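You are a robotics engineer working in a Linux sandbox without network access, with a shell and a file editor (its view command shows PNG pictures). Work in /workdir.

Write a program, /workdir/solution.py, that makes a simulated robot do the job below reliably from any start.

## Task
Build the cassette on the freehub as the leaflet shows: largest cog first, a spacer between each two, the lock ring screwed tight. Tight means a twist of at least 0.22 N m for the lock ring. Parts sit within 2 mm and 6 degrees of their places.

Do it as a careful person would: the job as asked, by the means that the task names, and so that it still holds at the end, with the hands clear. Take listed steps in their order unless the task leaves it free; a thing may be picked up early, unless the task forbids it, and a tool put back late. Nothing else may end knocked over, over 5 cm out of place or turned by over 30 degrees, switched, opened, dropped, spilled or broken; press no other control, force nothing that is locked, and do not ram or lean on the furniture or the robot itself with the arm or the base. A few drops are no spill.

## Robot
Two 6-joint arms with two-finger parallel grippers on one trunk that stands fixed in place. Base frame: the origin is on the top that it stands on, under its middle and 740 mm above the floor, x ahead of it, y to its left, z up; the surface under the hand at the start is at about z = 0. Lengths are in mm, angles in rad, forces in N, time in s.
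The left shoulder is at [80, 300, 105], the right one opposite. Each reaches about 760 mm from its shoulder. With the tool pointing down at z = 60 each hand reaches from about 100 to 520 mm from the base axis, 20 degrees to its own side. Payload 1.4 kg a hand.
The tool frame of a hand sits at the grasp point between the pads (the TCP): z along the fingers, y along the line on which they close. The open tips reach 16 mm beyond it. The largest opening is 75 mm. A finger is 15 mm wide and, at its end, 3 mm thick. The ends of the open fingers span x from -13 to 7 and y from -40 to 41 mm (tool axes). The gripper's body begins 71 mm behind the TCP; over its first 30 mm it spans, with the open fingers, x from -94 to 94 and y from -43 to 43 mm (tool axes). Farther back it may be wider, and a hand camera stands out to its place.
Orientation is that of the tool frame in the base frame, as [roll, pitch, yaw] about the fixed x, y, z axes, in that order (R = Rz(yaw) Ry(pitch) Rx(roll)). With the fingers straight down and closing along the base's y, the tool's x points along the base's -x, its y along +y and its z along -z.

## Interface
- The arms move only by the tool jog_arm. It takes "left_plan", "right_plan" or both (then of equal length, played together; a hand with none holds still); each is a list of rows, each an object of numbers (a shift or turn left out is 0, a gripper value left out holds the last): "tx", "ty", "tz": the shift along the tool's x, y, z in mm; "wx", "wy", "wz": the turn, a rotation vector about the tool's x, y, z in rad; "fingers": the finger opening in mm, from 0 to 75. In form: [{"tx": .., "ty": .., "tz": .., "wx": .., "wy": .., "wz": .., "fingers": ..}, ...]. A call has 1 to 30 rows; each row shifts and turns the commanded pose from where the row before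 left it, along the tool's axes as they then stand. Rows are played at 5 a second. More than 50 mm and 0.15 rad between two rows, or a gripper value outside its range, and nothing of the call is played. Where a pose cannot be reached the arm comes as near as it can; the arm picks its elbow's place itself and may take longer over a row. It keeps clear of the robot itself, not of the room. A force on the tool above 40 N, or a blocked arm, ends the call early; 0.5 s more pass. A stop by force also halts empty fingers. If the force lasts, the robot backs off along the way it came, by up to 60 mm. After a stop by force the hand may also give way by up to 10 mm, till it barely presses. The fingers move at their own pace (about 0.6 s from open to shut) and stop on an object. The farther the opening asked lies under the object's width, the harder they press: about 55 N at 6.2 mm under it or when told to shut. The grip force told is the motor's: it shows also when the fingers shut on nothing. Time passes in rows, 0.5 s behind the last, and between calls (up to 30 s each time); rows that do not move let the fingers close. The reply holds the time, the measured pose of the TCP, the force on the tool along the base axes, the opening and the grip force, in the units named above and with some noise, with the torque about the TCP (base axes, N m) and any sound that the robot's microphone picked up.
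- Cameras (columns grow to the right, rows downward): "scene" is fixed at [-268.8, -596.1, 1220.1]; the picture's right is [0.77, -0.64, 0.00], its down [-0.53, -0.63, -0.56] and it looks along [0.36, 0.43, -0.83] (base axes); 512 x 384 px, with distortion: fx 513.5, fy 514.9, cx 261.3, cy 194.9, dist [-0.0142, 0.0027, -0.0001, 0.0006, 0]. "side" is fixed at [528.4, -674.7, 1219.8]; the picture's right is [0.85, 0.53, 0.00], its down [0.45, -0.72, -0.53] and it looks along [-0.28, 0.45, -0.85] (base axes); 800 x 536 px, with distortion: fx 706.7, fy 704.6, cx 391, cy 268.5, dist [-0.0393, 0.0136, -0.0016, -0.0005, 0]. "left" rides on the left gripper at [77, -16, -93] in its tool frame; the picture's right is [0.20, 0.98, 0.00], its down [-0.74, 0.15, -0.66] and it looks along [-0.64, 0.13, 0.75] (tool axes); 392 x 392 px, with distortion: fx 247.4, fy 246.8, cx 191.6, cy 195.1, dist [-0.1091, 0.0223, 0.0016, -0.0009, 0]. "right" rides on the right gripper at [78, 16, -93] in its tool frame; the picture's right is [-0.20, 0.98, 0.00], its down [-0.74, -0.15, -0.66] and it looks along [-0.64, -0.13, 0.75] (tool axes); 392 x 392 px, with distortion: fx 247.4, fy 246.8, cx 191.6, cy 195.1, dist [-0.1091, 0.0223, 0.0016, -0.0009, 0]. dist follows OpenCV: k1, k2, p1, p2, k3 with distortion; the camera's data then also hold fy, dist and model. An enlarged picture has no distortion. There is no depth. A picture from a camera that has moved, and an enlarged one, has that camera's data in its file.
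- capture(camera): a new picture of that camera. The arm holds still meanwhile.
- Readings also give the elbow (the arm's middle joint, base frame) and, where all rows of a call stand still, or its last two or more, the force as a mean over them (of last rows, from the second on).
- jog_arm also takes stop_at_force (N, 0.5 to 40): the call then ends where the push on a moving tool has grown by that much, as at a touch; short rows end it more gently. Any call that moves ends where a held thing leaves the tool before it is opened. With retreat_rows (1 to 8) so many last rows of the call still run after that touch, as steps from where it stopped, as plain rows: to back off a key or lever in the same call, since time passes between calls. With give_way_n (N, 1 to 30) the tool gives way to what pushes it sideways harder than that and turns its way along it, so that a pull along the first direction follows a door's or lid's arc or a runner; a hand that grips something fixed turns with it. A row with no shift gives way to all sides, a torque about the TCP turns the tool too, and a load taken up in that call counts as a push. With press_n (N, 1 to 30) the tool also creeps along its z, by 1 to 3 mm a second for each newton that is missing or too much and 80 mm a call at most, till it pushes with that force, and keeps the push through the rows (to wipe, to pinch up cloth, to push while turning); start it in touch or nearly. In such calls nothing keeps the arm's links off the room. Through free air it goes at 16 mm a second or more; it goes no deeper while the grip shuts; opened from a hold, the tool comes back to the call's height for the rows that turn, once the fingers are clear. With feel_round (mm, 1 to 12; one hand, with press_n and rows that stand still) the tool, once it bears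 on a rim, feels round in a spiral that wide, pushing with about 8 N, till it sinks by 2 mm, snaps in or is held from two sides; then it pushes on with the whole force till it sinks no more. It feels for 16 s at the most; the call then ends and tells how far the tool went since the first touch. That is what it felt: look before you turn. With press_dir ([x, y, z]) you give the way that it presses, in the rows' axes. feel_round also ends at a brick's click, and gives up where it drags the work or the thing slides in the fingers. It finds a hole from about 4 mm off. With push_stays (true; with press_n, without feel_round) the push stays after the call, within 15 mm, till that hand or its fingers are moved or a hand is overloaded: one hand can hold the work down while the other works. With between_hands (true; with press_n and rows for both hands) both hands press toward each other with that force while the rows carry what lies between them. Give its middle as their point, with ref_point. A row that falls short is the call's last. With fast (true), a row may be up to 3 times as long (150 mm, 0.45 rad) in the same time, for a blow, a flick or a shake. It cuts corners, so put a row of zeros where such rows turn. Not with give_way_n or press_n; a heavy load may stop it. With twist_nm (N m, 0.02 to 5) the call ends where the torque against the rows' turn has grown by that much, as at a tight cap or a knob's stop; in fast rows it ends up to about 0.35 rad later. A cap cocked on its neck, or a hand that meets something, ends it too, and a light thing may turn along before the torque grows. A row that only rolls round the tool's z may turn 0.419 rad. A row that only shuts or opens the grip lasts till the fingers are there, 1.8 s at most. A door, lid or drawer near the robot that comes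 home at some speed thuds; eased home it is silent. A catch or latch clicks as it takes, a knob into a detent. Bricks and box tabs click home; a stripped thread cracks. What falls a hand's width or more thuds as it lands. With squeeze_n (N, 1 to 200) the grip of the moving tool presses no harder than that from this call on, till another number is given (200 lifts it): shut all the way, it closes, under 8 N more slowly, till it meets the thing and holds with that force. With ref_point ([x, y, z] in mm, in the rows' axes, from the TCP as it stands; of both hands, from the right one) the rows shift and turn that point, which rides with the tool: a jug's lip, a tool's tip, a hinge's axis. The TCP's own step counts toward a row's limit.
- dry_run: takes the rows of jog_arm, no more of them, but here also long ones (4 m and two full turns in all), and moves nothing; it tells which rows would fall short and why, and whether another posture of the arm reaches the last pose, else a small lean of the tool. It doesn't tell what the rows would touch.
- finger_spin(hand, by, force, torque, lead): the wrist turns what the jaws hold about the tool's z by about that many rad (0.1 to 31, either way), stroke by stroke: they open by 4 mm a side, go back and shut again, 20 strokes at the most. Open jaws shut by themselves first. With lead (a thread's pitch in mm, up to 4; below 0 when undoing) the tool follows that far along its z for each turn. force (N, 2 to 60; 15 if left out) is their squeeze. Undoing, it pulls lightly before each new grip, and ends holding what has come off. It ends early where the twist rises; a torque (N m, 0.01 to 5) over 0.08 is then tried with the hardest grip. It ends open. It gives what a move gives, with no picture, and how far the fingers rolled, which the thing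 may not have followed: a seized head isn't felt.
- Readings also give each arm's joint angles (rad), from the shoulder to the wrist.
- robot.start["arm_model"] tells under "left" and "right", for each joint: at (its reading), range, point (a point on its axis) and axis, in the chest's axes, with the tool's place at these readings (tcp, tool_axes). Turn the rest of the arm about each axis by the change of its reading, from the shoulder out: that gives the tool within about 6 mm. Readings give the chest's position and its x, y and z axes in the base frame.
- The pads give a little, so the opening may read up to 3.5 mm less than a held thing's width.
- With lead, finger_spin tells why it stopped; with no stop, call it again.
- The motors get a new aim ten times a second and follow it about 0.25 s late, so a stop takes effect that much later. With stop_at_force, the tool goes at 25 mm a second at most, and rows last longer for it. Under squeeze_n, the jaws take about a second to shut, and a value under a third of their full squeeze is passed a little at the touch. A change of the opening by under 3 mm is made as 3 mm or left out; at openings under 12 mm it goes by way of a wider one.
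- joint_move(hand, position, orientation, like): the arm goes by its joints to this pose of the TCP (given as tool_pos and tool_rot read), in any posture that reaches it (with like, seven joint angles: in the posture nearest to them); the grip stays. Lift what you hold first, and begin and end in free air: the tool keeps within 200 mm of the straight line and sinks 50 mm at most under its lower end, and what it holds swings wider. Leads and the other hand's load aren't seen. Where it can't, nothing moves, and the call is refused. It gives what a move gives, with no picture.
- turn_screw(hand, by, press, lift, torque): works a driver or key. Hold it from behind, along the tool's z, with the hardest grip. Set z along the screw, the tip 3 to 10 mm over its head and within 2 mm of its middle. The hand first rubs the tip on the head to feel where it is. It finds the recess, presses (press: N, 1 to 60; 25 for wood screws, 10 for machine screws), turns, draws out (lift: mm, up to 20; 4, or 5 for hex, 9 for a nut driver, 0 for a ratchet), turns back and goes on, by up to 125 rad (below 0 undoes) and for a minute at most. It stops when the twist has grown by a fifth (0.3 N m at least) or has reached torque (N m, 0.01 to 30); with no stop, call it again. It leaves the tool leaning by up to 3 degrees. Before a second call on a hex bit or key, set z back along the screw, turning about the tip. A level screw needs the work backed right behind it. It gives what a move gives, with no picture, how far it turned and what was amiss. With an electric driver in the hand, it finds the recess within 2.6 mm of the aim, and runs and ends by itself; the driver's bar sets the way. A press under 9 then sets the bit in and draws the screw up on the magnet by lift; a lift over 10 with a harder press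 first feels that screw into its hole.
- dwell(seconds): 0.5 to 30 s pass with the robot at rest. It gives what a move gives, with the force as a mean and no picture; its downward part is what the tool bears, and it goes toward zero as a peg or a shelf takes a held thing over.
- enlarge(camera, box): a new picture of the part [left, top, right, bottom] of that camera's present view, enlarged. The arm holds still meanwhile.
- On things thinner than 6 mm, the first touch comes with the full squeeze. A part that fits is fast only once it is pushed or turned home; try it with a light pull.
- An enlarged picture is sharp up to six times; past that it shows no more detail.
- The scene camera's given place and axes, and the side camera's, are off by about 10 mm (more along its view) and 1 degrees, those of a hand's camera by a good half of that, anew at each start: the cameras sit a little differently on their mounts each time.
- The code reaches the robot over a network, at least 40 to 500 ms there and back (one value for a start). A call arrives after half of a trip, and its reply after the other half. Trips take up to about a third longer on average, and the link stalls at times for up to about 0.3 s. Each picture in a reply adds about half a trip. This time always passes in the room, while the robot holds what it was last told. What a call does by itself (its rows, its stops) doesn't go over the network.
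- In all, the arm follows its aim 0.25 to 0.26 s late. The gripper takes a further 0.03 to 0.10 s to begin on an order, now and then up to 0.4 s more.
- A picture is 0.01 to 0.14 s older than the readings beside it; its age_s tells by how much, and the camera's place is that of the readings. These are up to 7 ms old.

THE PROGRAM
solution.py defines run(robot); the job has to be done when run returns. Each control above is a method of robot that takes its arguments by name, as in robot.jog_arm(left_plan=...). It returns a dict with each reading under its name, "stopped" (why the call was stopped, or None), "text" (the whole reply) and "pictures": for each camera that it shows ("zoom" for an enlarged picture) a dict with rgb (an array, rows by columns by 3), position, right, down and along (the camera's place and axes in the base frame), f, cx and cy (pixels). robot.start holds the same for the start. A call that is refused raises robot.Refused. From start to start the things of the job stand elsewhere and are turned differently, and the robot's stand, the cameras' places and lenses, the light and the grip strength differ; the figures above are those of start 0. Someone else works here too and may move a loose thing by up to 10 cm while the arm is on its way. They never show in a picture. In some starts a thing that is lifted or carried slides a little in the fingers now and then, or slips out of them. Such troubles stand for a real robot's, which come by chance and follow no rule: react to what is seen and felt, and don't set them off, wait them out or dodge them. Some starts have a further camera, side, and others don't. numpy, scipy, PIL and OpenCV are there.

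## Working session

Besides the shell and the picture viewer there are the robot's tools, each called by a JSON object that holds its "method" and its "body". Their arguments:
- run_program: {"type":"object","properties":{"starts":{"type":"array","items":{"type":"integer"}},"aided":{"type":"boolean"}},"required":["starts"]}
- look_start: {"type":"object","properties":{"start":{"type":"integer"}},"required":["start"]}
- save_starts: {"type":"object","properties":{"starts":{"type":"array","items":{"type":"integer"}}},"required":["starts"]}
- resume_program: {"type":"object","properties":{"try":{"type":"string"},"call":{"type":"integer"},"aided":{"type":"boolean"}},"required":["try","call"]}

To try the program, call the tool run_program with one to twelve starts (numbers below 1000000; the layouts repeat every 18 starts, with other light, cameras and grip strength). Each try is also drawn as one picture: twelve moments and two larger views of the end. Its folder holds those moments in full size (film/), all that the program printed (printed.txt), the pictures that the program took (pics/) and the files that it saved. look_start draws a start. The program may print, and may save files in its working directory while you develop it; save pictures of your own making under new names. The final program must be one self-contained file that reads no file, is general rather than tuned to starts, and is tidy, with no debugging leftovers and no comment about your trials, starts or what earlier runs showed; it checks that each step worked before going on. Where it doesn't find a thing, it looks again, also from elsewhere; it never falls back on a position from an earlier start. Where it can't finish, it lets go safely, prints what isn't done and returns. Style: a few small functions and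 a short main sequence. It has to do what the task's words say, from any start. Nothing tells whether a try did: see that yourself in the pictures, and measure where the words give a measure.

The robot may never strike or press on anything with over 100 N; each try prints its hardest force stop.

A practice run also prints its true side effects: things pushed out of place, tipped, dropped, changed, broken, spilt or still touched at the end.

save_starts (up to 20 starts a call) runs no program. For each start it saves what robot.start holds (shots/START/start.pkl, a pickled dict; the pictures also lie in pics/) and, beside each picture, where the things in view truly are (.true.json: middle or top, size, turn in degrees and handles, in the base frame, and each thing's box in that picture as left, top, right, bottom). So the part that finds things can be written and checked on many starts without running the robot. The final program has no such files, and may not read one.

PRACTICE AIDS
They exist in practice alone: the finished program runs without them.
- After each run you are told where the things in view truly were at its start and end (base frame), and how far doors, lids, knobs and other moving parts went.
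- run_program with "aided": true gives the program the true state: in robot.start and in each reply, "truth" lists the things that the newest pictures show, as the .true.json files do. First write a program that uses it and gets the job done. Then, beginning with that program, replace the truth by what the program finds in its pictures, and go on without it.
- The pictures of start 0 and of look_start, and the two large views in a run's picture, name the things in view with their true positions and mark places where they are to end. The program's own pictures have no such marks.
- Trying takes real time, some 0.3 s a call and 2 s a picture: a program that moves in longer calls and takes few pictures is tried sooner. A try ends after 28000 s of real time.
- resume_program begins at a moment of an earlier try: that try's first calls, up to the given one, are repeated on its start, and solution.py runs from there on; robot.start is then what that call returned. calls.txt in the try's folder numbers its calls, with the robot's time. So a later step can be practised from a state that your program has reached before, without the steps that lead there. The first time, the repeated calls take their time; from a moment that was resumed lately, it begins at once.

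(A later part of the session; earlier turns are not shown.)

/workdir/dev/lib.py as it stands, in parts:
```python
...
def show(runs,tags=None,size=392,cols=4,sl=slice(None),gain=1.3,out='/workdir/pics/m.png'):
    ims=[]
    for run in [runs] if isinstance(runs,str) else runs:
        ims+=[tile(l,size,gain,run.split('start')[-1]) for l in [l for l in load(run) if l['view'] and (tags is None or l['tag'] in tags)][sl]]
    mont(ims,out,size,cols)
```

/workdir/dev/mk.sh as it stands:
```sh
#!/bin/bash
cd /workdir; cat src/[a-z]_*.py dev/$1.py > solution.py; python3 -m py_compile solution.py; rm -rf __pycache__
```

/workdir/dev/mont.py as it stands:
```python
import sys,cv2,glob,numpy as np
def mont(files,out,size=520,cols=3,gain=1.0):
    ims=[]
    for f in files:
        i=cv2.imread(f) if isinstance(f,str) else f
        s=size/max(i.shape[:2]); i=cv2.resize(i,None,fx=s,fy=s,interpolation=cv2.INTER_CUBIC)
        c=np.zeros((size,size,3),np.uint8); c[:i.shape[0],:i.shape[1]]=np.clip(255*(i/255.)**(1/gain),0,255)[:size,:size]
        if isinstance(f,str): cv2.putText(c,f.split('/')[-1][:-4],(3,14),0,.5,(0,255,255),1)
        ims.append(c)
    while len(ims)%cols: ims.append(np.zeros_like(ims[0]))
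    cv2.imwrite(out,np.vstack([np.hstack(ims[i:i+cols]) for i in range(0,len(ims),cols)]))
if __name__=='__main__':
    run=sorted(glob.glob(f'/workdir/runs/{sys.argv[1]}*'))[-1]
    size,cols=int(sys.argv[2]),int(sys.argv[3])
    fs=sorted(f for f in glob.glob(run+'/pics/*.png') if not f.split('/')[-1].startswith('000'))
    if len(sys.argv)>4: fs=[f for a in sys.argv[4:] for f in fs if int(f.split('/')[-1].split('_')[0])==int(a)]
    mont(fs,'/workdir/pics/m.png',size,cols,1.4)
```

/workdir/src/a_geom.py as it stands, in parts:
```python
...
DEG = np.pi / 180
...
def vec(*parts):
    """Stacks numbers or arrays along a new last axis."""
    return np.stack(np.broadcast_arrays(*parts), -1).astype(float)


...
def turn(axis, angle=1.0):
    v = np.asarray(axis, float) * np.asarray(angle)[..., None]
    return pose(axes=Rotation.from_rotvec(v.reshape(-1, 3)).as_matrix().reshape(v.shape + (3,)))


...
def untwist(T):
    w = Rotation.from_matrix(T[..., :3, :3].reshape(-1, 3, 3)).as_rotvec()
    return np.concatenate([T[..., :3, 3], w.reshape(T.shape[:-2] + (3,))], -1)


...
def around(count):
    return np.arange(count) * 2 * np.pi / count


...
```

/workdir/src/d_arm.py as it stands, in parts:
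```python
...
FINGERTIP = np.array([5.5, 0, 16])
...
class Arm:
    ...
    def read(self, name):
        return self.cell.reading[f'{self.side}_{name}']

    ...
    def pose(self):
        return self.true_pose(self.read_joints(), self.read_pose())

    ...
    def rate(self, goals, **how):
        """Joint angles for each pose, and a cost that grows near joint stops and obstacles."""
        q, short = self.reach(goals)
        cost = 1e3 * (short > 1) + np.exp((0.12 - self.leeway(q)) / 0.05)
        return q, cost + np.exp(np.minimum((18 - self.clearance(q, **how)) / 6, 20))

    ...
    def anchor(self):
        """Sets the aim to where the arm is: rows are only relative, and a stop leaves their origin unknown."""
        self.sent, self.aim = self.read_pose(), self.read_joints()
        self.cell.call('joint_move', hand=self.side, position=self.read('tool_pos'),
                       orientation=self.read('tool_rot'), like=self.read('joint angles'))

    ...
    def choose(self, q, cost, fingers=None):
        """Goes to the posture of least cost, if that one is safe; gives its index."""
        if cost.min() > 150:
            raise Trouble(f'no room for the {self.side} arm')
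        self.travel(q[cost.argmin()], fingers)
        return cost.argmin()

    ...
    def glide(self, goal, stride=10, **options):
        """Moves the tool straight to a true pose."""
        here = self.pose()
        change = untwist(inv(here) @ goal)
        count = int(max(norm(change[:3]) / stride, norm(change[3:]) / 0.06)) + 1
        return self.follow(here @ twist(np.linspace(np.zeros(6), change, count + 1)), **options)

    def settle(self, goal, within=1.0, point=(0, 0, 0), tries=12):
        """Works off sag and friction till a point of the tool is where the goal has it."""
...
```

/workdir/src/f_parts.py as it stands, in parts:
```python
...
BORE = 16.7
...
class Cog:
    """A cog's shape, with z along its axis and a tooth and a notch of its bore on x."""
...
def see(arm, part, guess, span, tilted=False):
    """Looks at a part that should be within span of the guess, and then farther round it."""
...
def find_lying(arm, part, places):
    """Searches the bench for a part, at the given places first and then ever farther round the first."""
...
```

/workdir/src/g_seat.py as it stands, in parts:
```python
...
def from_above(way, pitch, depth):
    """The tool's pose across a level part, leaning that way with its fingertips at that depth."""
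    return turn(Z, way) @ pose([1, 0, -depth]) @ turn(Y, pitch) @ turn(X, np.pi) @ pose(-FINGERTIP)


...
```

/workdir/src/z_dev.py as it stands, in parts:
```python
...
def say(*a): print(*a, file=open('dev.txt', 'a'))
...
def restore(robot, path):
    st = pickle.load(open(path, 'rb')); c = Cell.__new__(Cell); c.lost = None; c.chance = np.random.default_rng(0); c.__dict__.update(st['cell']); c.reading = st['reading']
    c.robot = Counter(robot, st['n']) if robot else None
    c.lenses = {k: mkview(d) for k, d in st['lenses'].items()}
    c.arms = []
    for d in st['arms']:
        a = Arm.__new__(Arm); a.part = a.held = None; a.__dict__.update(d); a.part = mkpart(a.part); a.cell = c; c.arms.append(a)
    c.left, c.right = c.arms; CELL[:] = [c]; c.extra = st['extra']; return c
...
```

```bash
cd /workdir; cat src/i_rings.py src/j_main.py src/z_dev.py; cat dev/ed.py dev/lib.py
```

```text
# ---------------------------------------------------------------- putting a ring on

SWEEP, TIGHT = 50 * DEG, 0.45


def take_ring(cell, ring):
    """The right hand takes a ring, closing along the rails that it lies on."""
    arm, pitch, opening = cell.right, stance(cell.right)[1], 2 * ring.radius + 14
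    usual = [vec(25, -235, 0), vec(25, -330, 0)][::-1 if ring is LOCK_RING else 1]
    place = find_lying(arm, ring, usual if cell.lost is None else [cell.lost] + usual)
    if place is None:
        raise Lost(f'no {ring.name} is to be seen')
    holds = from_above(around(36), pitch, 2.3 if ring is SPACER else 1)
    q, cost = arm.rate(pose(30 * Z) @ place @ holds, opening=opening, skip=6)
    cost = cost + arm.rate(place @ holds, opening=opening, skip=6)[1] + 100 * np.cos(around(36)) ** 2
    note('choice', way=10 * int(cost.argmin()), pitch=pitch / DEG, cost=cost.min())
    hold = holds[arm.choose(q, cost, opening)]
    lift = 1.0 if place[2, 2] < np.cos(7 * DEG) else 0.0
    for _ in range(4):
        arm.settle(pose(22 * Z) @ place @ hold, 2.5)
        place = see(arm, ring, place, 10)
        grip = pose(lift * Z) @ place @ hold
        arm.settle(pose(8 * Z) @ grip, 1.5, FINGERTIP)
        arm.settle(grip, 1, FINGERTIP, 8)
        note('down', lift=lift, off=apply(arm.pose(), FINGERTIP) - apply(grip, FINGERTIP))
        try:
            shut_on(arm, ring, place, 2 * ring.radius - 4.5, 2 * ring.radius + 0.3)
            break
        except Trouble:
            lift += 1.5 if arm.read('gripper_width') > 2 * ring.radius else -2
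            arm.grip(opening)
    else:
        raise Trouble(f'the {ring.name} does not stay in the fingers')
    arm.glide(pose(40 * Z) @ arm.pose())


def holding_at(arm, place, tilt=0):
    """The tool's pose for a place of its ring, x being toward the arm; tilt lowers the ring's near side."""
    return turn(Z, stance(arm)[0]) @ pose(place) @ turn(Y, tilt * DEG) @ turn(Z, -bearing(inv(arm.held)[:3, 0])) @ inv(arm.held)


def bring_ring(arm, ring, tilt):
    """Carries a ring to just over the hub's tip; gives the hub's frame as this arm finds it."""
    def measure(span):
        arm.held = inv(arm.pose()) @ see(arm, ring, arm.load(), span)

    arm.travel(arm.rate(holding_at(arm, [-22, 0, 160], 9))[0])
    measure(8)
    hub = inv(true_on_tip(arm))
    arm.glide(hub @ holding_at(arm, 152 * Z, tilt))
    measure(4)
    goal = hub @ holding_at(arm, (136 + ring.height / 2 + tilt / 6) * Z, tilt)
    arm.settle(goal, 0.8, at(arm.held), 24)
    note('above', miss=norm(at(arm.load()) - at(goal @ arm.held)), held=arm.held)
    return hub


def add_spacer(cell, ring):
    """Dips the spacer's near side past the ribs' tops, draws it against them and levels it on the way down."""
    arm, low = cell.right, max(cell.stack + 1, 110)
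    if not arm.holding():
        take_ring(cell, ring)
    hub = bring_ring(arm, ring, 11)
    for out, z, tilt in ((0, 126, 11), (3, 119, 11), (-5, 118, 10)):
        arm.glide(hub @ holding_at(arm, [out, 0, z], tilt), 3, rest=1)
    sink(arm, hub @ holding_at(arm, [-2, 0, low], 2))
    leave = hub @ holding_at(arm, 150 * Z)
    arm.grip(2 * ring.radius + 12)
    arm.glide(leave, 8)
    bed_down(cell, ring, pose((cell.stack + ring.height / 2) * Z))
    arm.travel(PARKED)


def start_thread(arm, ring):
    """Stirs the lock ring onto its thread and gives it the first part of a turn."""
    hub, t = bring_ring(arm, ring, 0), np.linspace(0, 1, 16)
    arm.follow(hub @ holding_at(arm, polar(1.5 * np.sin(np.pi * t), 6 * np.pi * t, 141 - 14 * t)), rest=1)
    sink(arm, hub @ holding_at(arm, 129 * Z))
    arm.follow(hub @ turn(Z, -SWEEP * t) @ holding_at(arm, 127 * Z), rest=1, twist_nm=TIGHT)
    note('first', loc=inv(hub) @ arm.pose() @ arm.held, F=np.array(arm.read('contact_force')))
    arm.grip(60)
    return hub


def screw_down(arm, hub):
    """Turns the lock ring stroke by stroke, till two strokes running end on the torque."""
    way, pitch = stance(arm)
    stroke = hub @ pose(127 * Z) @ from_above(way + np.linspace(SWEEP, -SWEEP, 16), pitch + 4 * DEG, 0)
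    arm.settle(stroke[-1], 2, FINGERTIP)
    stops = 0
    for _ in range(40):
        reached = norm(untwist(inv(arm.pose()) @ stroke)[:, 3:], axis=1).argmin()
        arm.follow(stroke[max(reached, 1)::-1])
        arm.settle(stroke[0], 2, FINGERTIP)
        if abs(arm.grip(0) - 2 * LOCK_RING.radius + 1) < 2:
            stops = 0 if arm.follow(stroke, rest=1, twist_nm=TIGHT) else stops + 1
        note('stroke', k=_, w=arm.read('gripper_width'), stops=stops, M=np.array(arm.read('wrist_torque')), loc=inv(hub) @ arm.pose() @ inv(stroke[0]) @ hub @ pose(127 * Z)) if stops or _ % 5 == 0 else 0
        arm.grip(60)
        if stops == 2:
            break
    arm.glide(pose(25 * Z) @ arm.pose())
    return stops == 2


def add_lock_ring(cell, ring):
    arm = cell.right
    cell.rack = 0
    if not arm.holding():
        take_ring(cell, ring)
    hub = start_thread(arm, ring)
    for _ in range(3):
        if screw_down(arm, hub) and seated(arm, ring, pose((cell.stack + ring.height / 2) * Z)):
            return arm.travel(PARKED)
    raise Lost('the lock ring does not go tight')


# ---------------------------------------------------------------- the job

def withdraw(cell):
    """Gets the hands out of whatever went wrong; what they still hold, they keep."""
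    for arm in cell.arms:
        if arm.part and not arm.holding():
            cell.lost = apply(arm.pose(), at(arm.held))
        if not arm.holding():
            arm.grip(min(arm.read('gripper_width') + 12, 75))
    for arm in sorted(cell.arms, key=Arm.holding):
        if arm.clearance(arm.read_joints(), alone=arm.holding()) < 12:
            arm.glide(pose(30 * Z) @ arm.pose() if arm.holding() else arm.pose() @ back(50))
        if not arm.holding():
            arm.travel(PARKED)


def persist(cell, task, *arguments):
    """Carries out a task, and starts it afresh when something goes wrong."""
    for attempt in range(10):
        try:
            if attempt:
                withdraw(cell)
            return task(cell, *arguments)
        except Lost:
            raise
        except Trouble as trouble:
            print(f'{trouble}; trying again')
            note('trouble', why=str(trouble)[:150])
    raise Lost('it went wrong too many times')


def let_go(cell):
    """Lays what the hands still hold on the free bench before the hub, and parks the arms."""
    for arm, side in zip(cell.arms, (1, -1)):
        if arm.holding():
            goals = pose([-130, 90 * side, 0]) @ from_above(around(12), 20 * DEG, 0)
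            goals = pose(vec(0, 0, 6 - apply(goals @ arm.held, arm.part.balls)[..., 2].min(1))) @ goals
            arm.glide(goals[arm.choose(*arm.rate(pose(45 * Z) @ goals))])
            arm.grip(min(arm.read('gripper_width') + 20, 75))
            arm.glide(pose(45 * Z) @ arm.pose())
        arm.travel(PARKED)


def get_ready(cell):
    for arm in cell.arms:
        persist(cell, learn_fingers, arm)
    persist(cell, find_hub)
    for arm in cell.arms:
        persist(cell, learn_arm, arm)
    cell.ground = 32


def steps():
    for teeth in (28, 24, 21, 18, 16, 14):
        yield add_cog, Cog(teeth)
        yield (add_spacer, SPACER) if teeth > 14 else (add_lock_ring, LOCK_RING)


def run(robot):
    cell, to_do = Cell(robot), list(steps())
    try:
        get_ready(cell)
        while to_do:
            persist(cell, *to_do[0])
            to_do.pop(0)
        print('The cassette is built and its lock ring is tight.')
    except Trouble as trouble:
        print(f'Giving up: {trouble}. Not done: ' + ', '.join(part.name for _, part in to_do))
        try:
            persist(cell, let_go)
        except Trouble:
            print('The hands could not be got clear.')


import pickle, time, traceback
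np.set_printoptions(precision=2, suppress=True, linewidth=200)
LOG = []
def say(*a): print(*a, file=open('dev.txt', 'a'))
CELL = []
def note(tag, view=None, **kw):
    if not CELL or CELL[0].robot is None: LOG.append(dict(tag=tag, view=view, n=0, **kw)); return
    c = CELL[0]
    LOG.append(dict(tag=tag, n=c.robot.n, view=None if view is None else {k: v for k, v in view.__dict__.items() if k != 'tones'}, truth=c.robot.truth, **kw))
    say(f'[{c.robot.n}]', tag, {k: ((untwist(v) * [1, 1, 1, 57.3, 57.3, 57.3]).round(1).tolist() if np.shape(v) == (4, 4) else round(float(v), 2) if isinstance(v, (float, np.floating)) else np.round(v, 2).tolist() if isinstance(v, np.ndarray) else v) for k, v in kw.items() if k[0] != '_'})
class Counter:
    def __init__(s, robot, n=0): s.r = robot; s.start = robot.start; s.n = n; s.Refused = robot.Refused; s.truth = robot.start.get('truth')
    def __getattr__(s, name):
        def f(**kw):
            s.n += 1; r = getattr(s.r, name)(**kw)
            if r.get('truth'): s.truth = r['truth']
            if any(w in r.get('text','').lower() for w in ('crack','thud','click')): say(f'[{s.n}] SOUND', [x for x in r['text'].split('\n') if any(w in x.lower() for w in ('crack','thud','click'))])
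            if r.get('stopped'): say(f'[{s.n}] STOP', name, r['stopped'][:90])
            return r
        return f
def checkpoint(name, **extra):
    c = CELL[0]
    st = dict(cell={k: v for k, v in c.__dict__.items() if k not in ('robot', 'left', 'right', 'arms', 'lenses', 'reading')}, lenses={k: {a: b for a, b in v.__dict__.items() if a != 'tones'} for k, v in c.lenses.items()},
              arms=[{k: (v and v.name if k == 'part' else v) for k, v in a.__dict__.items() if k != 'cell'} for a in c.arms], n=c.robot.n, extra=extra, reading={k: v for k, v in c.reading.items() if k != 'pictures'})
    pickle.dump(st, open(f'cp_{name}.pkl', 'wb')); say('checkpoint', name, c.robot.n)
def restore(robot, path):
    st = pickle.load(open(path, 'rb')); c = Cell.__new__(Cell); c.lost = None; c.chance = np.random.default_rng(0); c.__dict__.update(st['cell']); c.reading = st['reading']
    c.robot = Counter(robot, st['n']) if robot else None
    c.lenses = {k: mkview(d) for k, d in st['lenses'].items()}
    c.arms = []
    for d in st['arms']:
        a = Arm.__new__(Arm); a.part = a.held = None; a.__dict__.update(d); a.part = mkpart(a.part); a.cell = c; c.arms.append(a)
    c.left, c.right = c.arms; CELL[:] = [c]; c.extra = st['extra']; return c
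def mkpart(n): return n and (SPACER if n == 'spacer' else LOCK_RING if n == 'lock ring' else Cog(int(n[:2])))
def mkview(d):
    v = View.__new__(View); v.__dict__.update(d); v.tones = cv2.GaussianBlur(np.sqrt(v.rgb.astype(np.float32) / 255), (0, 0), 0.8); return v
def fresh(robot):
    c = Cell(Counter(robot)); CELL[:] = [c]; return c
def run(robot):
    try: experiment(robot)
    except Exception as e: say(traceback.format_exc()[-1500:]); print('FAILED', repr(e)[:150])
    finally: pickle.dump(LOG, open('log.pkl', 'wb'))
def sub(f,a,b):
    f='/workdir/src/'+f; s=open(f).read(); assert s.count(a)==1,(f,s.count(a),a); open(f,'w').write(s.replace(a,b))
def between(f,a,b,new):
    f='/workdir/src/'+f; s=open(f).read(); i=s.index(a); j=s.index(b,i+1) if b else len(s); open(f,'w').write(s[:i]+new+s[j:])
import glob,pickle,json,sys,os
for _f in sorted(glob.glob('/workdir/src/[a-y]_*.py')): exec(compile(open(_f).read(),_f,'exec'),globals())
np.set_printoptions(precision=2,suppress=True,linewidth=200)
sys.path.insert(0,'/workdir/dev')
from mont import mont
def true_hub(s):
    d=json.load(open(f'/workdir/shots/{s%18}/pics/000_scene.true.json'))
    c=[t for t in d['things'] if t['name'].startswith('eighteen')][0]['centre']; return np.array([round(c[0]-50,-1),round(c[1]-145,-1),0])
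def draw(v,*sets,k=2,gain=1.):
    im=cv2.resize(v.rgb[:,:,::-1],None,fx=k,fy=k,interpolation=cv2.INTER_CUBIC); im=(255*(im/255.)**(1/gain)).astype(np.uint8)
    for P,c in zip(sets,[(0,0,255),(0,255,0),(255,0,255),(0,255,255),(255,255,0),(255,0,0)]*5):
        for u in v.pixels(np.reshape(P,(-1,3))): cv2.circle(im,tuple(np.clip(np.round((u+.5)*k-.5),-99,9999).astype(int).tolist()),1,c,-1)
    return im
exec(open('/workdir/src/z_dev.py').read().split('def run(')[0],globals())
def load(run):
    d=f'/workdir/runs/{run}'; d=d if os.path.isdir(d) else sorted(glob.glob(d+'*'))[-1]
    L=pickle.load(open(d+'/log.pkl','rb'))
    for l in L:
        if l['view']: l['view']=mkview(l['view'])
    return L
class Fake:
    Refused=Exception
    def __init__(s,start): s.start=pickle.load(open(f'/workdir/shots/{start}/start.pkl','rb'))
def fake_cell(s):
    c=Cell(Fake(s)); h=true_hub(s)
    for a in c.arms:
        a.errors[:2]=-h[:2]; a.guess[:2]=-h[:2]; park(a)
    return c
def park(a,q=PARKED):
    j=np.zeros(7); j[JOINTS]=q; r=a.cell.reading; r[a.side+'_joint angles']=j; T=a.chain(q)[0]
    r[a.side+'_tool_pos']=at(T); r[a.side+'_tool_rot']=Rotation.from_matrix(T[:3,:3]).as_euler('xyz')
def tile(l,size,gain=1.3,label=''):
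    v=l['view']; S=[]
    if l['tag']=='tip': S=[apply(l['T'],tip_edges(v.eye(l['T']))[:,0])]
    if l.get('_P') is not None: S=[l['_P']]
    im=draw(v,*S,k=2 if S else 1,gain=gain); im=cv2.resize(im,(size,size),interpolation=cv2.INTER_AREA); cv2.putText(im,f"{label} {l['n']} {l['tag']}",(3,14),0,.5,(0,255,255),1); return im
def show(runs,tags=None,size=392,cols=4,sl=slice(None),gain=1.3,out='/workdir/pics/m.png'):
    ims=[]
    for run in [runs] if isinstance(runs,str) else runs:
        ims+=[tile(l,size,gain,run.split('start')[-1]) for l in [l for l in load(run) if l['view'] and (tags is None or l['tag'] in tags)][sl]]
    mont(ims,out,size,cols)
```

```bash
cd /workdir; cat runs/028*/dev.txt | grep TRIAL; python3 -c "
import sys; sys.path.insert(0,'dev')
exec(open('dev/lib.py').read())
show('028',tags=['shut'],size=392,cols=4,sl=slice(0,8))
"; cat shots/0/pics/000_scene.true.json | head -c 2500
```

```text
TRIAL (8, 9, 12) err [ 1.1 -1.  -0.6 -0.   0.2 -0.1] F [ 0.5 -0.6  6.1] [ 1.3 -0.6  6.1] w 41.2 13.5 [0.0, 0.0, 0.0, 0.0]
TRIAL (8, 9, 6) err [-4.4  2.6 -2.1 -0.9 -1.   0.1] F [0.5 0.  0.4] [ 0.7 -0.8  4.4] w 0.4 0.1 []
TRIAL (8, 9, 20) err [-4.4  1.9 -0.5 -0.4 -0.8  0.1] F [0.5 0.2 2.9] [0.5 0.3 4.1] w 42.0 17.8 [0.0, 0.0, 0.0, 0.0]
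TRIAL (1, 9, 12) err [-1.8  0.8 -0.5 -0.  -0.3 -0.3] F [-0.2 -1.9  7.5] [-0.2 -0.3  6.2] w 42.0 13.2 [42.0, 42.0, 42.0, 42.0]
TRIAL (18, 9, 12) err [-3.  -0.7  0.4  0.1 -0.7 -0.2] F [ 0.5 -0.9  7.3] [ 0.9 -0.2  6.6] w 42.4 11.1 [5.6, 0.0, 0.0, 0.0]
TRIAL (8, 18, 12) err [ 0.3 -0.1 -0.  -0.2 -0.3 -0.4] F [ 0.2 -1.4 12.2] [-0.4  0.6 12.4] w 42.4 11.3 [12.0, 0.0, 0.0, 0.0]
TRIAL (1, 18, 20) err [-1.9  0.2 -0.1 -0.2 -0.5 -0.2] F [ 1.3 -2.9 11.5] [ 1.8 -2.6 10.6] w 42.0 17.0 [42.0, 42.0, 42.0, 41.6]
TRIAL (8, 18, 200) err [-1.6  0.5  0.1 -0.  -0.9 -0.2] F [0.7 0.7 9.6] [-1.8 -0.2 26.1] w 38.8 22.0 [0.0, 0.0, 0.0, 0.0]
TRIAL (1, 9, 6) err [ 0.   0.  -0.5  0.  -0.   0.1] F [ 0.9 -0.7  6.5] [ 0.1 -0.9  6.8] w 44.0 5.6 [22.8, 0.0, 0.0, 0.0]
TRIAL (18, 9, 6) err [ 0.1 -0.7 -0.5  0.2 -0.1 -0.2] F [-1.8  0.1  7.8] [-0.1  2.8  4.9] w 39.6 20.0 [18.0, 0.8, 0.8, 0.8]
TRIAL (8, 4, 10) err [-0.7  1.3 -0.4 -0.1  0.  -0.1] F [ 0.  -0.1  5.6] [ 0.3 -0.9  5.9] w 43.2 9.3 [43.2, 43.2, 43.2, 43.2]
{"time_s": 0.0, "things": [{"name": "twenty-eight tooth cog", "centre": [290.0, 241.0, 64.0], "size": [117.0, 117.0, 2.0], "yaw": 90.0, "tilt": 94, "foot_top_z": [6.0, 123.0], "box": [217, 119, 249, 151]}, {"name": "cog spacer", "centre": [226.0, -251.0, 17.0], "size": [43.0, 43.0, 4.0], "yaw": -93.0, "tilt": 0, "foot_top_z": [15.0, 19.0]}, {"name": "twenty-four tooth cog", "centre": [290.0, 143.0, 57.0], "size": [101.0, 101.0, 2.0], "yaw": 90.0, "tilt": 92, "foot_top_z": [6.0, 107.0], "box": [240, 143, 268, 171]}, {"name": "cog spacer", "centre": [214.0, -327.0, 17.0], "size": [43.0, 43.0, 4.0], "yaw": -90.0, "tilt": 2, "foot_top_z": [14.0, 19.0], "box": [342, 289, 359, 307]}, {"name": "twenty-one tooth cog", "centre": [290.0, 343.0, 50.0], "size": [89.0, 89.0, 2.0], "yaw": 90.0, "tilt": 92, "foot_top_z":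 [6.0, 95.0], "box": [201, 106, 225, 130]}, {"name": "cog spacer", "centre": [220.0, -400.0, 17.0], "size": [43.0, 43.0, 4.0], "yaw": -90.0, "tilt": 0, "foot_top_z": [15.0, 19.0], "box": [365, 309, 383, 326]}, {"name": "eighteen tooth cog", "centre": [289.0, 95.0, 44.0], "size": [77.0, 77.0, 2.0], "yaw": 0.0, "tilt": 90, "foot_top_z": [5.0, 84.0], "box": [254, 159, 275, 181]}, {"name": "cog spacer", "centre": [308.0, -262.0, 14.0], "size": [43.0, 43.0, 4.0], "yaw": -87.0, "tilt": 10, "foot_top_z": [7.0, 20.0], "box": [352, 254, 367, 266]}, {"name": "sixteen tooth cog", "centre": [289.0, 195.0, 40.0], "size": [69.0, 69.0, 2.0], "yaw": 0.0, "tilt": 90, "foot_top_z": [5.0, 76.0], "box": [233, 140, 252, 159]}, {"name": "cog spacer", "centre": [309.0, -338.0, 14.0], "size": [43.0, 43.0, 4.0], "yaw": -90.0, "tilt": 10, "foot_top_z": [8.0, 19.0], "box": [372, 270, 389, 287]}, {"name": "fourteen tooth cog", "centre": [288.0, 295.0, 36.0], "size": [61.0, 61.0, 2.0], "yaw": 0.0, "tilt": 90, "foot_top_z": [4.0, 68.0], "box": [214, 123, 231, 139]}, {"name": "lock ring", "centre": [310.0, -400.0, 20.0], "size": [45.0, 45.0, 10.0], "yaw": -90.0, "tilt": 0, "foot_top_z": [15.0, 25.0], "box": [390, 286, 409, 304]}, {"name": "leaflet", "centre": [508.0, -45.0, 133.0], "size": [420.0, 193.0, 265.0], "yaw": -92.0, "tilt": 0, "foot_top_z": [0.0, 265.0], "box": [283, 54, 433, 234]}, {"name": "small enamel tin", "centre": [580.0, 530.0, 36.0], "size": [74.0, 74.0, 72.0], "yaw": -110.0, "tilt": 0, "foot_top_z": [0.0, 72.0], "box": [237, 38, 251, 61]}, {"name": "enamel mug", "centre": [580.0, -630.0, 40.0], "size": [118.0, 86.0, 80.0], "yaw": -76.0, "tilt": 0, "foot_top_z": [0.0
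```

View /workdir/pics/m.png

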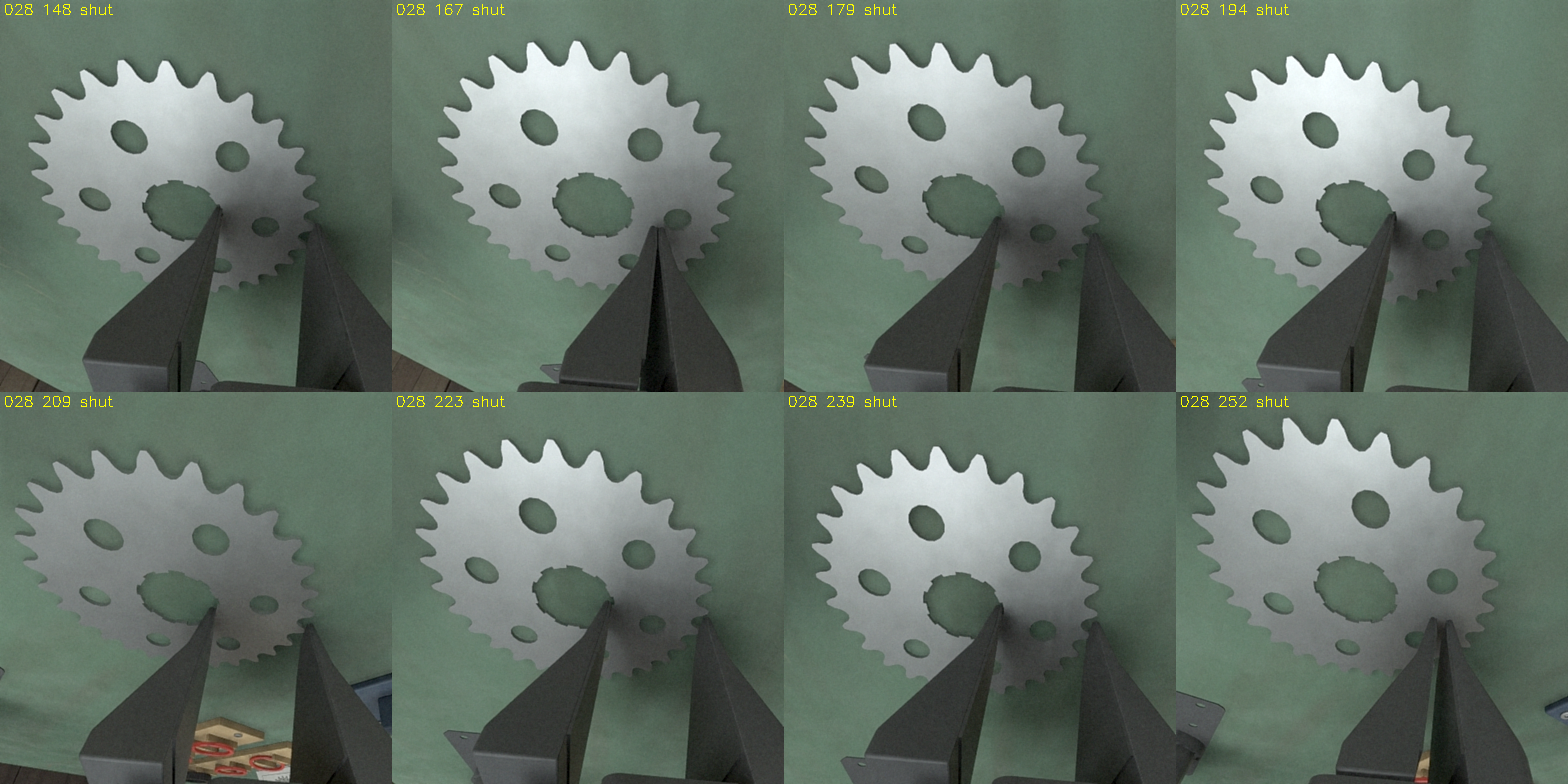

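View /workdir/start0/pics/000_side.png

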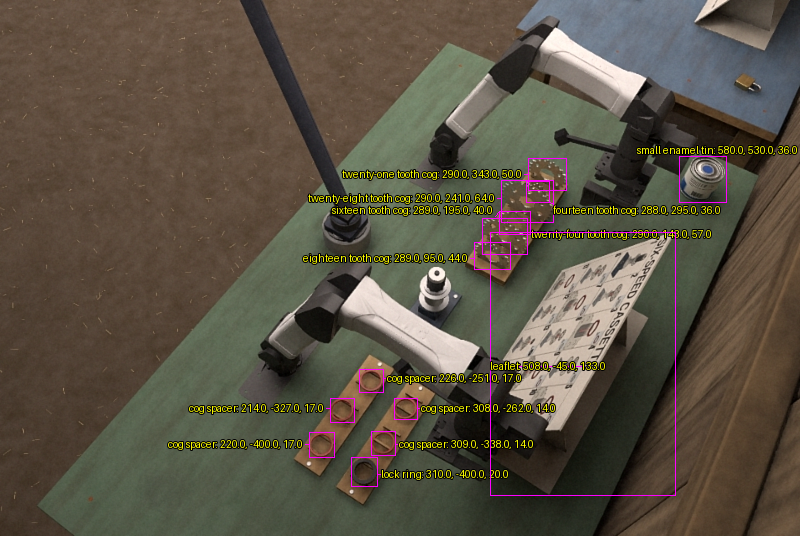

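```bash
cd /workdir; for r in runs/02[1-7]*; do grep -H -E "STOP.*(left the|leav|slip|held)|SOUND" $r/dev.txt 2>/dev/null | cut -c1-220; done; echo; grep -h STOP runs/02[67]*/dev.txt | cut -d' ' -f3- | cut -c1-60 | sed 's/[0-9.]\+/N/g' | sort | uniq -c; head -c 600 runs/027_start41/calls.txt
```

```text
runs/026_start7/dev.txt:[540] STOP jog_arm stopped in row 7 (right hand): the held thing left the tool; the commanded pose is now the
runs/026_start7/dev.txt:[657] STOP jog_arm stopped in row 4 (left hand): the held thing left the tool; the commanded pose is now the 
runs/027_start38/dev.txt:[71] STOP jog_arm stopped in row 4 (left hand): the held thing left the tool; the commanded pose is now the 
runs/027_start38/dev.txt:[461] SOUND ['heard: thud']
runs/027_start38/dev.txt:[461] STOP jog_arm stopped in row 16 (right hand): the held thing left the tool; the commanded pose is now th
runs/027_start41/dev.txt:[83] SOUND ['heard: thud']
runs/027_start41/dev.txt:[83] STOP jog_arm stopped in row 18 (right hand): the held thing left the tool; the commanded pose is now th
runs/027_start41/dev.txt:[129] SOUND ['heard: thud']
runs/027_start41/dev.txt:[129] STOP jog_arm stopped in row 17 (left hand): the held thing left the tool; the commanded pose is now the

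      1 jog_arm stopped in row N (left hand): the force on the tool 
      1 jog_arm stopped in row N (left hand): the held thing left t
      2 jog_arm stopped in row N (left hand): the held thing left th
      2 jog_arm stopped in row N (right hand): the held thing left 
      1 jog_arm stopped in row N (right hand): the held thing left t
     13 jog_arm stopped in row N (right hand): the torque grew by t
     19 jog_arm stopped in row N (right hand): the torque grew by th
1 1.1 s jog_arm
2 1.5 s enlarge
3 3.0 s jog_arm
4 3.4 s enlarge
5 5.0 s jog_arm
6 5.3 s enlarge
7 8.0 s jog_arm
8 9.2 s jog_arm
9 9.5 s enlarge
10 11.1 s jog_arm
11 11.5 s enlarge
12 13.1 s jog_arm
13 13.4 s enlarge
14 16.0 s jog_arm
15 23.0 s jog_arm
16 23.4 s capture
17 30.9 s jog_arm
18 38.2 s jog_arm
19 38.5 s enlarge
20 39.1 s enlarge
21 47.2 s jog_arm
22 48.6 s jog_arm
23 49.0 s enlarge
24 49.6 s enlarge
25 55.5 s jog_arm
26 55.9 s enlarge
27 60.6 s jog_arm
28 61.0 s enlarge
29 65.4 s jog_arm
30 65.8 s enlarge
31 73.7 s jog_arm
32 76.4 s jog_arm
33 76.7 s enlarge
34 84.1 s jog_arm
35 84.
```

```bash
cd /workdir; p(){ awk -v a=$2 -v b=$3 '{n=substr($1,2)+0; if(n>=a&&n<=b) print}' runs/$1/dev.txt | cut -c1-170; sed -n "$2,$3p" runs/$1/calls.txt | tr '\n' ';'; echo; echo; }; p 026_start7 532 541; p 026_start7 650 658; p 027_start38 66 72;  p 027_start38 455 462; p 027_start41 78 84; p 027_start41 122 130
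```

```text
[534] shut {'w': 1.1, 'name': '14T cog'}
[539] tip {'T': [-0.0, -0.1, 69.1, 0.0, -0.0, -0.0], 'share': 0.73}
[540] STOP jog_arm stopped in row 7 (right hand): the held thing left the tool; the commanded pose is now the
[541] trouble {'why': 'the right arm: stopped in row 7 (right hand): the held thing left the tool; the commanded pose is now the measured one'}
532 1048.2 s jog_arm;533 1049.6 s jog_arm;534 1049.9 s enlarge;535 1051.4 s jog_arm;536 1053.4 s jog_arm;537 1060.7 s jog_arm;538 1064.9 s jog_arm;539 1065.2 s enlarge;540 1067.9 s jog_arm;541 1068.9 s joint_move;

[654] down {'tip': [-21.08, -6.23, 0.9], 'F': [1.3, 0.4, 1.5]}
[656] shut {'w': 10.6, 'name': '14T cog'}
[657] STOP jog_arm stopped in row 4 (left hand): the held thing left the tool; the commanded pose is now the 
[658] trouble {'why': 'the left arm: stopped in row 4 (left hand): the held thing left the tool; the commanded pose is now the measured one'}
650 1286.6 s jog_arm;651 1287.6 s jog_arm;652 1288.6 s jog_arm;653 1289.6 s jog_arm;654 1291.5 s jog_arm;655 1292.9 s jog_arm;656 1293.2 s enlarge;657 1294.6 s jog_arm;658 1295.6 s joint_move;

[70] shut {'w': 1.7, 'name': '28T cog'}
[71] STOP jog_arm stopped in row 4 (left hand): the held thing left the tool; the commanded pose is now the 
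[72] trouble {'why': 'the left arm: stopped in row 4 (left hand): the held thing left the tool; the commanded pose is now the measured one'}
66 169.7 s jog_arm;67 170.5 s jog_arm;68 171.4 s jog_arm;69 172.6 s jog_arm;70 172.7 s enlarge;71 174.2 s jog_arm;72 175.0 s joint_move;

[455] shut {'w': 1.3, 'name': '16T cog'}
[460] tip {'T': [1.0, 0.5, 69.3, 0.0, 0.0, -0.0], 'share': 0.71}
[461] SOUND ['heard: thud']
[461] STOP jog_arm stopped in row 16 (right hand): the held thing left the tool; the commanded pose is now th
[462] trouble {'why': 'the right arm: stopped in row 16 (right hand): the held thing left the tool; the commanded pose is now the measured one'}
455 919.7 s enlarge;456 921.0 s jog_arm;457 922.9 s jog_arm;458 930.2 s jog_arm;459 935.0 s jog_arm;460 935.1 s enlarge;461 939.6 s jog_arm;462 940.4 s joint_move;

[82] tip {'T': [0.7, -0.2, 69.2, 0.0, -0.0, -0.0], 'share': 0.67}
[83] SOUND ['heard: thud']
[83] STOP jog_arm stopped in row 18 (right hand): the held thing left the tool; the commanded pose is now th
[84] trouble {'why': 'the right arm: stopped in row 18 (right hand): the held thing left the tool; the commanded pose is now the measured one'}
78 194.9 s jog_arm;79 197.0 s jog_arm;80 204.3 s jog_arm;81 208.9 s jog_arm;82 209.3 s enlarge;83 214.3 s jog_arm;84 215.4 s joint_move;

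[125] down {'tip': [-4.89, 35.12, -1.27], 'F': [1.6, -2.2, 3.5]}
[127] shut {'w': 40.8, 'name': '28T cog'}
[129] SOUND ['heard: thud']
[129] STOP jog_arm stopped in row 17 (left hand): the held thing left the tool; the commanded pose is now the
[130] trouble {'why': 'the left arm: stopped in row 17 (left hand): the held thing left the tool; the commanded pose is now the measured one'}
122 305.8 s jog_arm;123 306.8 s jog_arm;124 307.9 s jog_arm;125 309.9 s jog_arm;126 311.8 s jog_arm;127 312.3 s enlarge;128 314.3 s jog_arm;129 318.7 s jog_arm;130 319.7 s joint_move;
```

```bash
cd /workdir; cat > dev/xf.py <<'E'
def trial(c, arm, cog, place, pitch, press, squeeze, extra=12, gap=.5):
    span = cog.radius - 4 - BORE
    gaps = around(cog.teeth) + 2 * gap * np.pi / cog.teeth
    holds = turn(Z, gaps + np.pi / 2) @ pose(-(BORE + span / 2 + 2) * Y) @ from_above(0, pitch*DEG, 1) @ pose(FINGERTIP*X)
    q, cost = arm.rate(pose(30 * Z) @ place @ holds, opening=span + extra, skip=6)
    cost = cost + arm.rate(place @ holds, opening=span + extra, skip=6)[1]
    grip = place @ holds[arm.choose(q, cost, span + extra)]
    place = see(arm, cog, place, 10, True)
    grips = place @ holds
    grip = grips[norm(untwist(inv(grip) @ grips)[:, 3:], axis=1).argmin()]
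    arm.settle(pose(6 * Z) @ grip, 1.0, FINGERTIP)
    F0=np.array(arm.read('contact_force'))
    arm.glide(pose(-press * Z) @ grip, 3, rest=1)
    F=np.array(arm.read('contact_force')); e=untwist(inv(grip)@arm.pose())*[1,1,1,57,57,57]
    w=arm.grip(0, squeeze); F2=np.array(arm.read('contact_force')); g=arm.read('grasp_force')
    ws=[]
    if w>3:
        T=arm.pose()
        for goal in (pose(30*Z)@T, pose(45*Z)@T@turn(X,.3), pose(45*Z)@T@turn(Y,.3), pose(4*Z)@T):
            try: arm.glide(goal)
            except Trouble: pass
            ws.append(arm.read('gripper_width'))
        arm.grip(w+10)
    say('TRIAL', (pitch,press,squeeze,gap), 'err',e.round(1),'F',F0[2],F[2],F2[2],'w',w,g,ws)
    arm.glide(pose(30*Z)@arm.pose())
    return place
def experiment(robot):
    c=restore(robot,'/workdir/runs/027_start41/cp_ready.pkl'); c.robot.n=135; c.reading=robot.start; c.right.anchor(); c.left.anchor(); c.rack=125
    cog=Cog(28); place=find_lying(c.left,cog,[vec(-140,-45,0)])
    for v in [(0,14,s,18,g) for s in (10,14,18,24,32) for g in (.5,0)]+[(0,14,15,18),(-3,14,15,18),(3,14,15,18),(6,14,15,18),(0,7,15,18),(0,22,15,18)]:
        place=trial(c,c.left,cog,place,*v)
E
dev/mk.sh xf
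```

```text
(no output)
```

{"method": "resume_program", "body": {"try": "027_start41", "call": 135}}

```text
start 41: the program ran to its end; ended at 648 s after 191 calls; force stops 0; side effects: none; picture: runs/029_start41/film.png
truly, at the start (base frame, mm): twenty-eight tooth cog middle [340.0, 293.0, 65.0], turned 90.0 degrees; cog spacer middle [270.0, -200.0, 17.0], turned -90.0 degrees; twenty-four tooth cog middle [340.0, 193.0, 57.0], turned 90.0 degrees; cog spacer middle [270.0, -275.0, 17.0], turned -90.0 degrees; twenty-one tooth cog middle [340.0, 393.0, 50.0], turned 90.0 degrees; cog spacer middle [270.0, -350.0, 17.0], turned -90.0 degrees; eighteen tooth cog middle [339.0, 145.0, 44.0], turned 0.0 degrees; cog spacer middle [357.0, -209.0, 14.0], turned -96.0 degrees; sixteen tooth cog middle [339.0, 245.0, 40.0], turned 0.0 degrees; cog spacer middle [356.0, -275.0, 17.0], turned -95.0 degrees; fourteen tooth cog middle [338.0, 345.0, 36.0], turned 0.0 degrees; lock ring middle [355.0, -352.0, 20.0], turned -88.0 degrees; leaflet middle [507.0, -79.0, 133.0], turned -87.0 degrees; enamel mug middle [630.0, -580.0, 40.0], turned -76.0 degrees; small enamel tin middle [630.0, 580.0, 36.0], turned -110.0 degrees
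truly, at the end (base frame, mm): twenty-eight tooth cog middle [131.0, -141.0, 1.0], turned -73.0 degrees; cog spacer middle [270.0, -200.0, 17.0], turned -90.0 degrees; twenty-four tooth cog middle [340.0, 193.0, 57.0], turned 90.0 degrees; cog spacer middle [270.0, -275.0, 17.0], turned -90.0 degrees; twenty-one tooth cog middle [340.0, 393.0, 50.0], turned 90.0 degrees; cog spacer middle [270.0, -350.0, 17.0], turned -90.0 degrees; eighteen tooth cog middle [339.0, 145.0, 44.0], turned 0.0 degrees; cog spacer middle [357.0, -209.0, 14.0], turned -96.0 degrees; sixteen tooth cog middle [339.0, 245.0, 40.0], turned 0.0 degrees; cog spacer middle [356.0, -275.0, 17.0], turned -95.0 degrees; fourteen tooth cog middle [338.0, 345.0, 36.0], turned 0.0 degrees; lock ring middle [355.0, -352.0, 20.0], turned -88.0 degrees; leaflet middle [507.0, -79.0, 133.0], turned -87.0 degrees; enamel mug middle [630.0, -580.0, 40.0], turned -76.0 degrees
FAILED Trouble('the left camera does not see the 28T cog')
```

```bash
cd /workdir; cut -c1-200 runs/029*/dev.txt | grep -v " cog {" ; grep " cog {" runs/029*/dev.txt | cut -c1-120| tail -8;  python3 -c "
import sys; sys.path.insert(0,'dev')
exec(open('dev/lib.py').read())
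show('029',tags=['cog'],size=392,cols=4,sl=slice(-4,None))
"
```

```text
TRIAL (0, 14, 10, 0.5) err [ 0.4 -0.6  0.4 -0.1  0.2  0.1] F -0.7 10.3 9.2 w 42.4 12.7 [42.4, 42.4, 42.4, 42.4]
[164] STOP jog_arm stopped in row 3 (left hand): the held thing left the tool; the commanded pose is now the 
TRIAL (0, 14, 10, 0) err [-4.6  2.8 -0.7 -0.8 -1.3 -0.2] F -2.6 3.8 3.4 w 42.0 11.5 [12.8, 0.0, 0.0, 0.0]
[184] STOP jog_arm stopped in row 5 (left hand): the held thing left the tool; the commanded pose is now the 
TRIAL (0, 14, 14, 0.5) err [-6.4  2.2 -0.5 -0.6 -1.6  0.2] F -0.6 3.6 5.2 w 42.0 12.4 [42.0, 9.2, 0.0, 0.0]
TRIAL (0, 14, 14, 0) err [-1.6  0.6 -0.1 -0.1 -0.6 -0. ] F -0.1 5.0 3.4 w 43.2 14.0 [43.2, 43.2, 43.2, 43.2]
TRIAL (0, 14, 18, 0.5) err [-3.5 -0.1  0.3 -0.  -0.9  0.2] F -1.2 7.2 6.3 w 41.6 15.3 [41.6, 41.6, 41.6, 41.6]
TRIAL (0, 14, 18, 0) err [-4.8 -1.6 -0.1  0.2 -1.3  0.1] F -1.3 4.1 3.5 w 41.2 14.7 [41.2, 41.2, 41.2, 41.2]
TRIAL (0, 14, 24, 0.5) err [-0.4 -0.4  0.   0.1 -0.5  0.2] F -0.9 6.3 4.9 w 41.6 24.7 [41.2, 41.2, 41.2, 41.6]
TRIAL (0, 14, 24, 0) err [-1.8 -0.8 -0.4 -0.1 -1.1  0.1] F -1.3 5.1 3.0 w 42.0 24.9 [42.0, 42.0, 42.0, 42.0]
[284] STOP jog_arm stopped in row 6 (left hand): the held thing left the tool; the commanded pose is now the 
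[285] STOP joint_move stopped (left hand): the held thing left the tool; the commanded pose is now the measured 
TRIAL (0, 14, 32, 0.5) err [-2.6 -1.1  0.1  0.2 -0.9 -0.1] F -0.1 9.5 8.9 w 41.6 29.7 [41.6, 0.0, 0.0, 0.0]
[303] STOP jog_arm stopped in row 4 (left hand): the held thing left the tool; the commanded pose is now the 
TRIAL (0, 14, 32, 0) err [-2.9 -0.4 -0.   0.1 -1.1 -0. ] F -2.0 5.5 4.3 w 42.0 28.6 [42.0, 42.0, 42.0, 0.0]
[320] STOP jog_arm stopped in row 4 (left hand): the held thing left the tool; the commanded pose is now the 
TRIAL (0, 14, 15, 0.5) err [ 0.5 -0.8  0.5  0.   0.2  0. ] F 0.5 8.3 7.3 w 43.2 10.8 [42.8, 42.8, 42.8, 2.0]
Traceback (most recent call last):
  File "solution.py", line 1313, in run
    try: experiment(robot)
         ~~~~~~~~~~^^^^^^^
  File "solution.py", line 1346, in experiment
    place=trial(c,c.left,cog,place,*v)
  File "solution.py", line 1323, in trial
    place = see(arm, cog, place, 10, True)
  File "solution.py", line 817, in see
    raise Trouble(f'the {arm.side} camera does not see the {part.name}')
<run_path>.Trouble: the left camera does not see the 28T cog

[241] cog {'teeth': 28, 'T': [-164.7, -56.6, 1.5, 0.1, 0.6, -72.2], 'share': 0.76}
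[258] cog {'teeth': 28, 'T': [-164.6, -58.8, 1.5, 0.0, 0.6, -72.6], 'share': 0.76}
[276] cog {'teeth': 28, 'T': [-164.7, -61.1, 1.6, 0.0, 0.6, -70.3], 'share': 0.78}
[291] cog {'teeth': 28, 'T': [-173.8, -65.4, 1.8, -0.0, 0.7, -70.6], 'share': 0.8}
[308] cog {'teeth': 28, 'T': [-183.1, -68.5, -2.4, 15.8, -7.5, 4.8], 'share': 0.07}
[309] cog {'teeth': 28, 'T': [-171.6, -92.5, 2.2, -0.1, 0.6, -70.6], 'share': 0.71}
[325] cog {'teeth': 28, 'T': [-156.9, -96.3, 5.4, 8.5, -5.6, -40.6], 'share': 0.07}
[326] cog {'teeth': 28, 'T': [-163.6, -129.4, -0.2, -16.3, -0.0, 29.9], 'share': 0.12}
```

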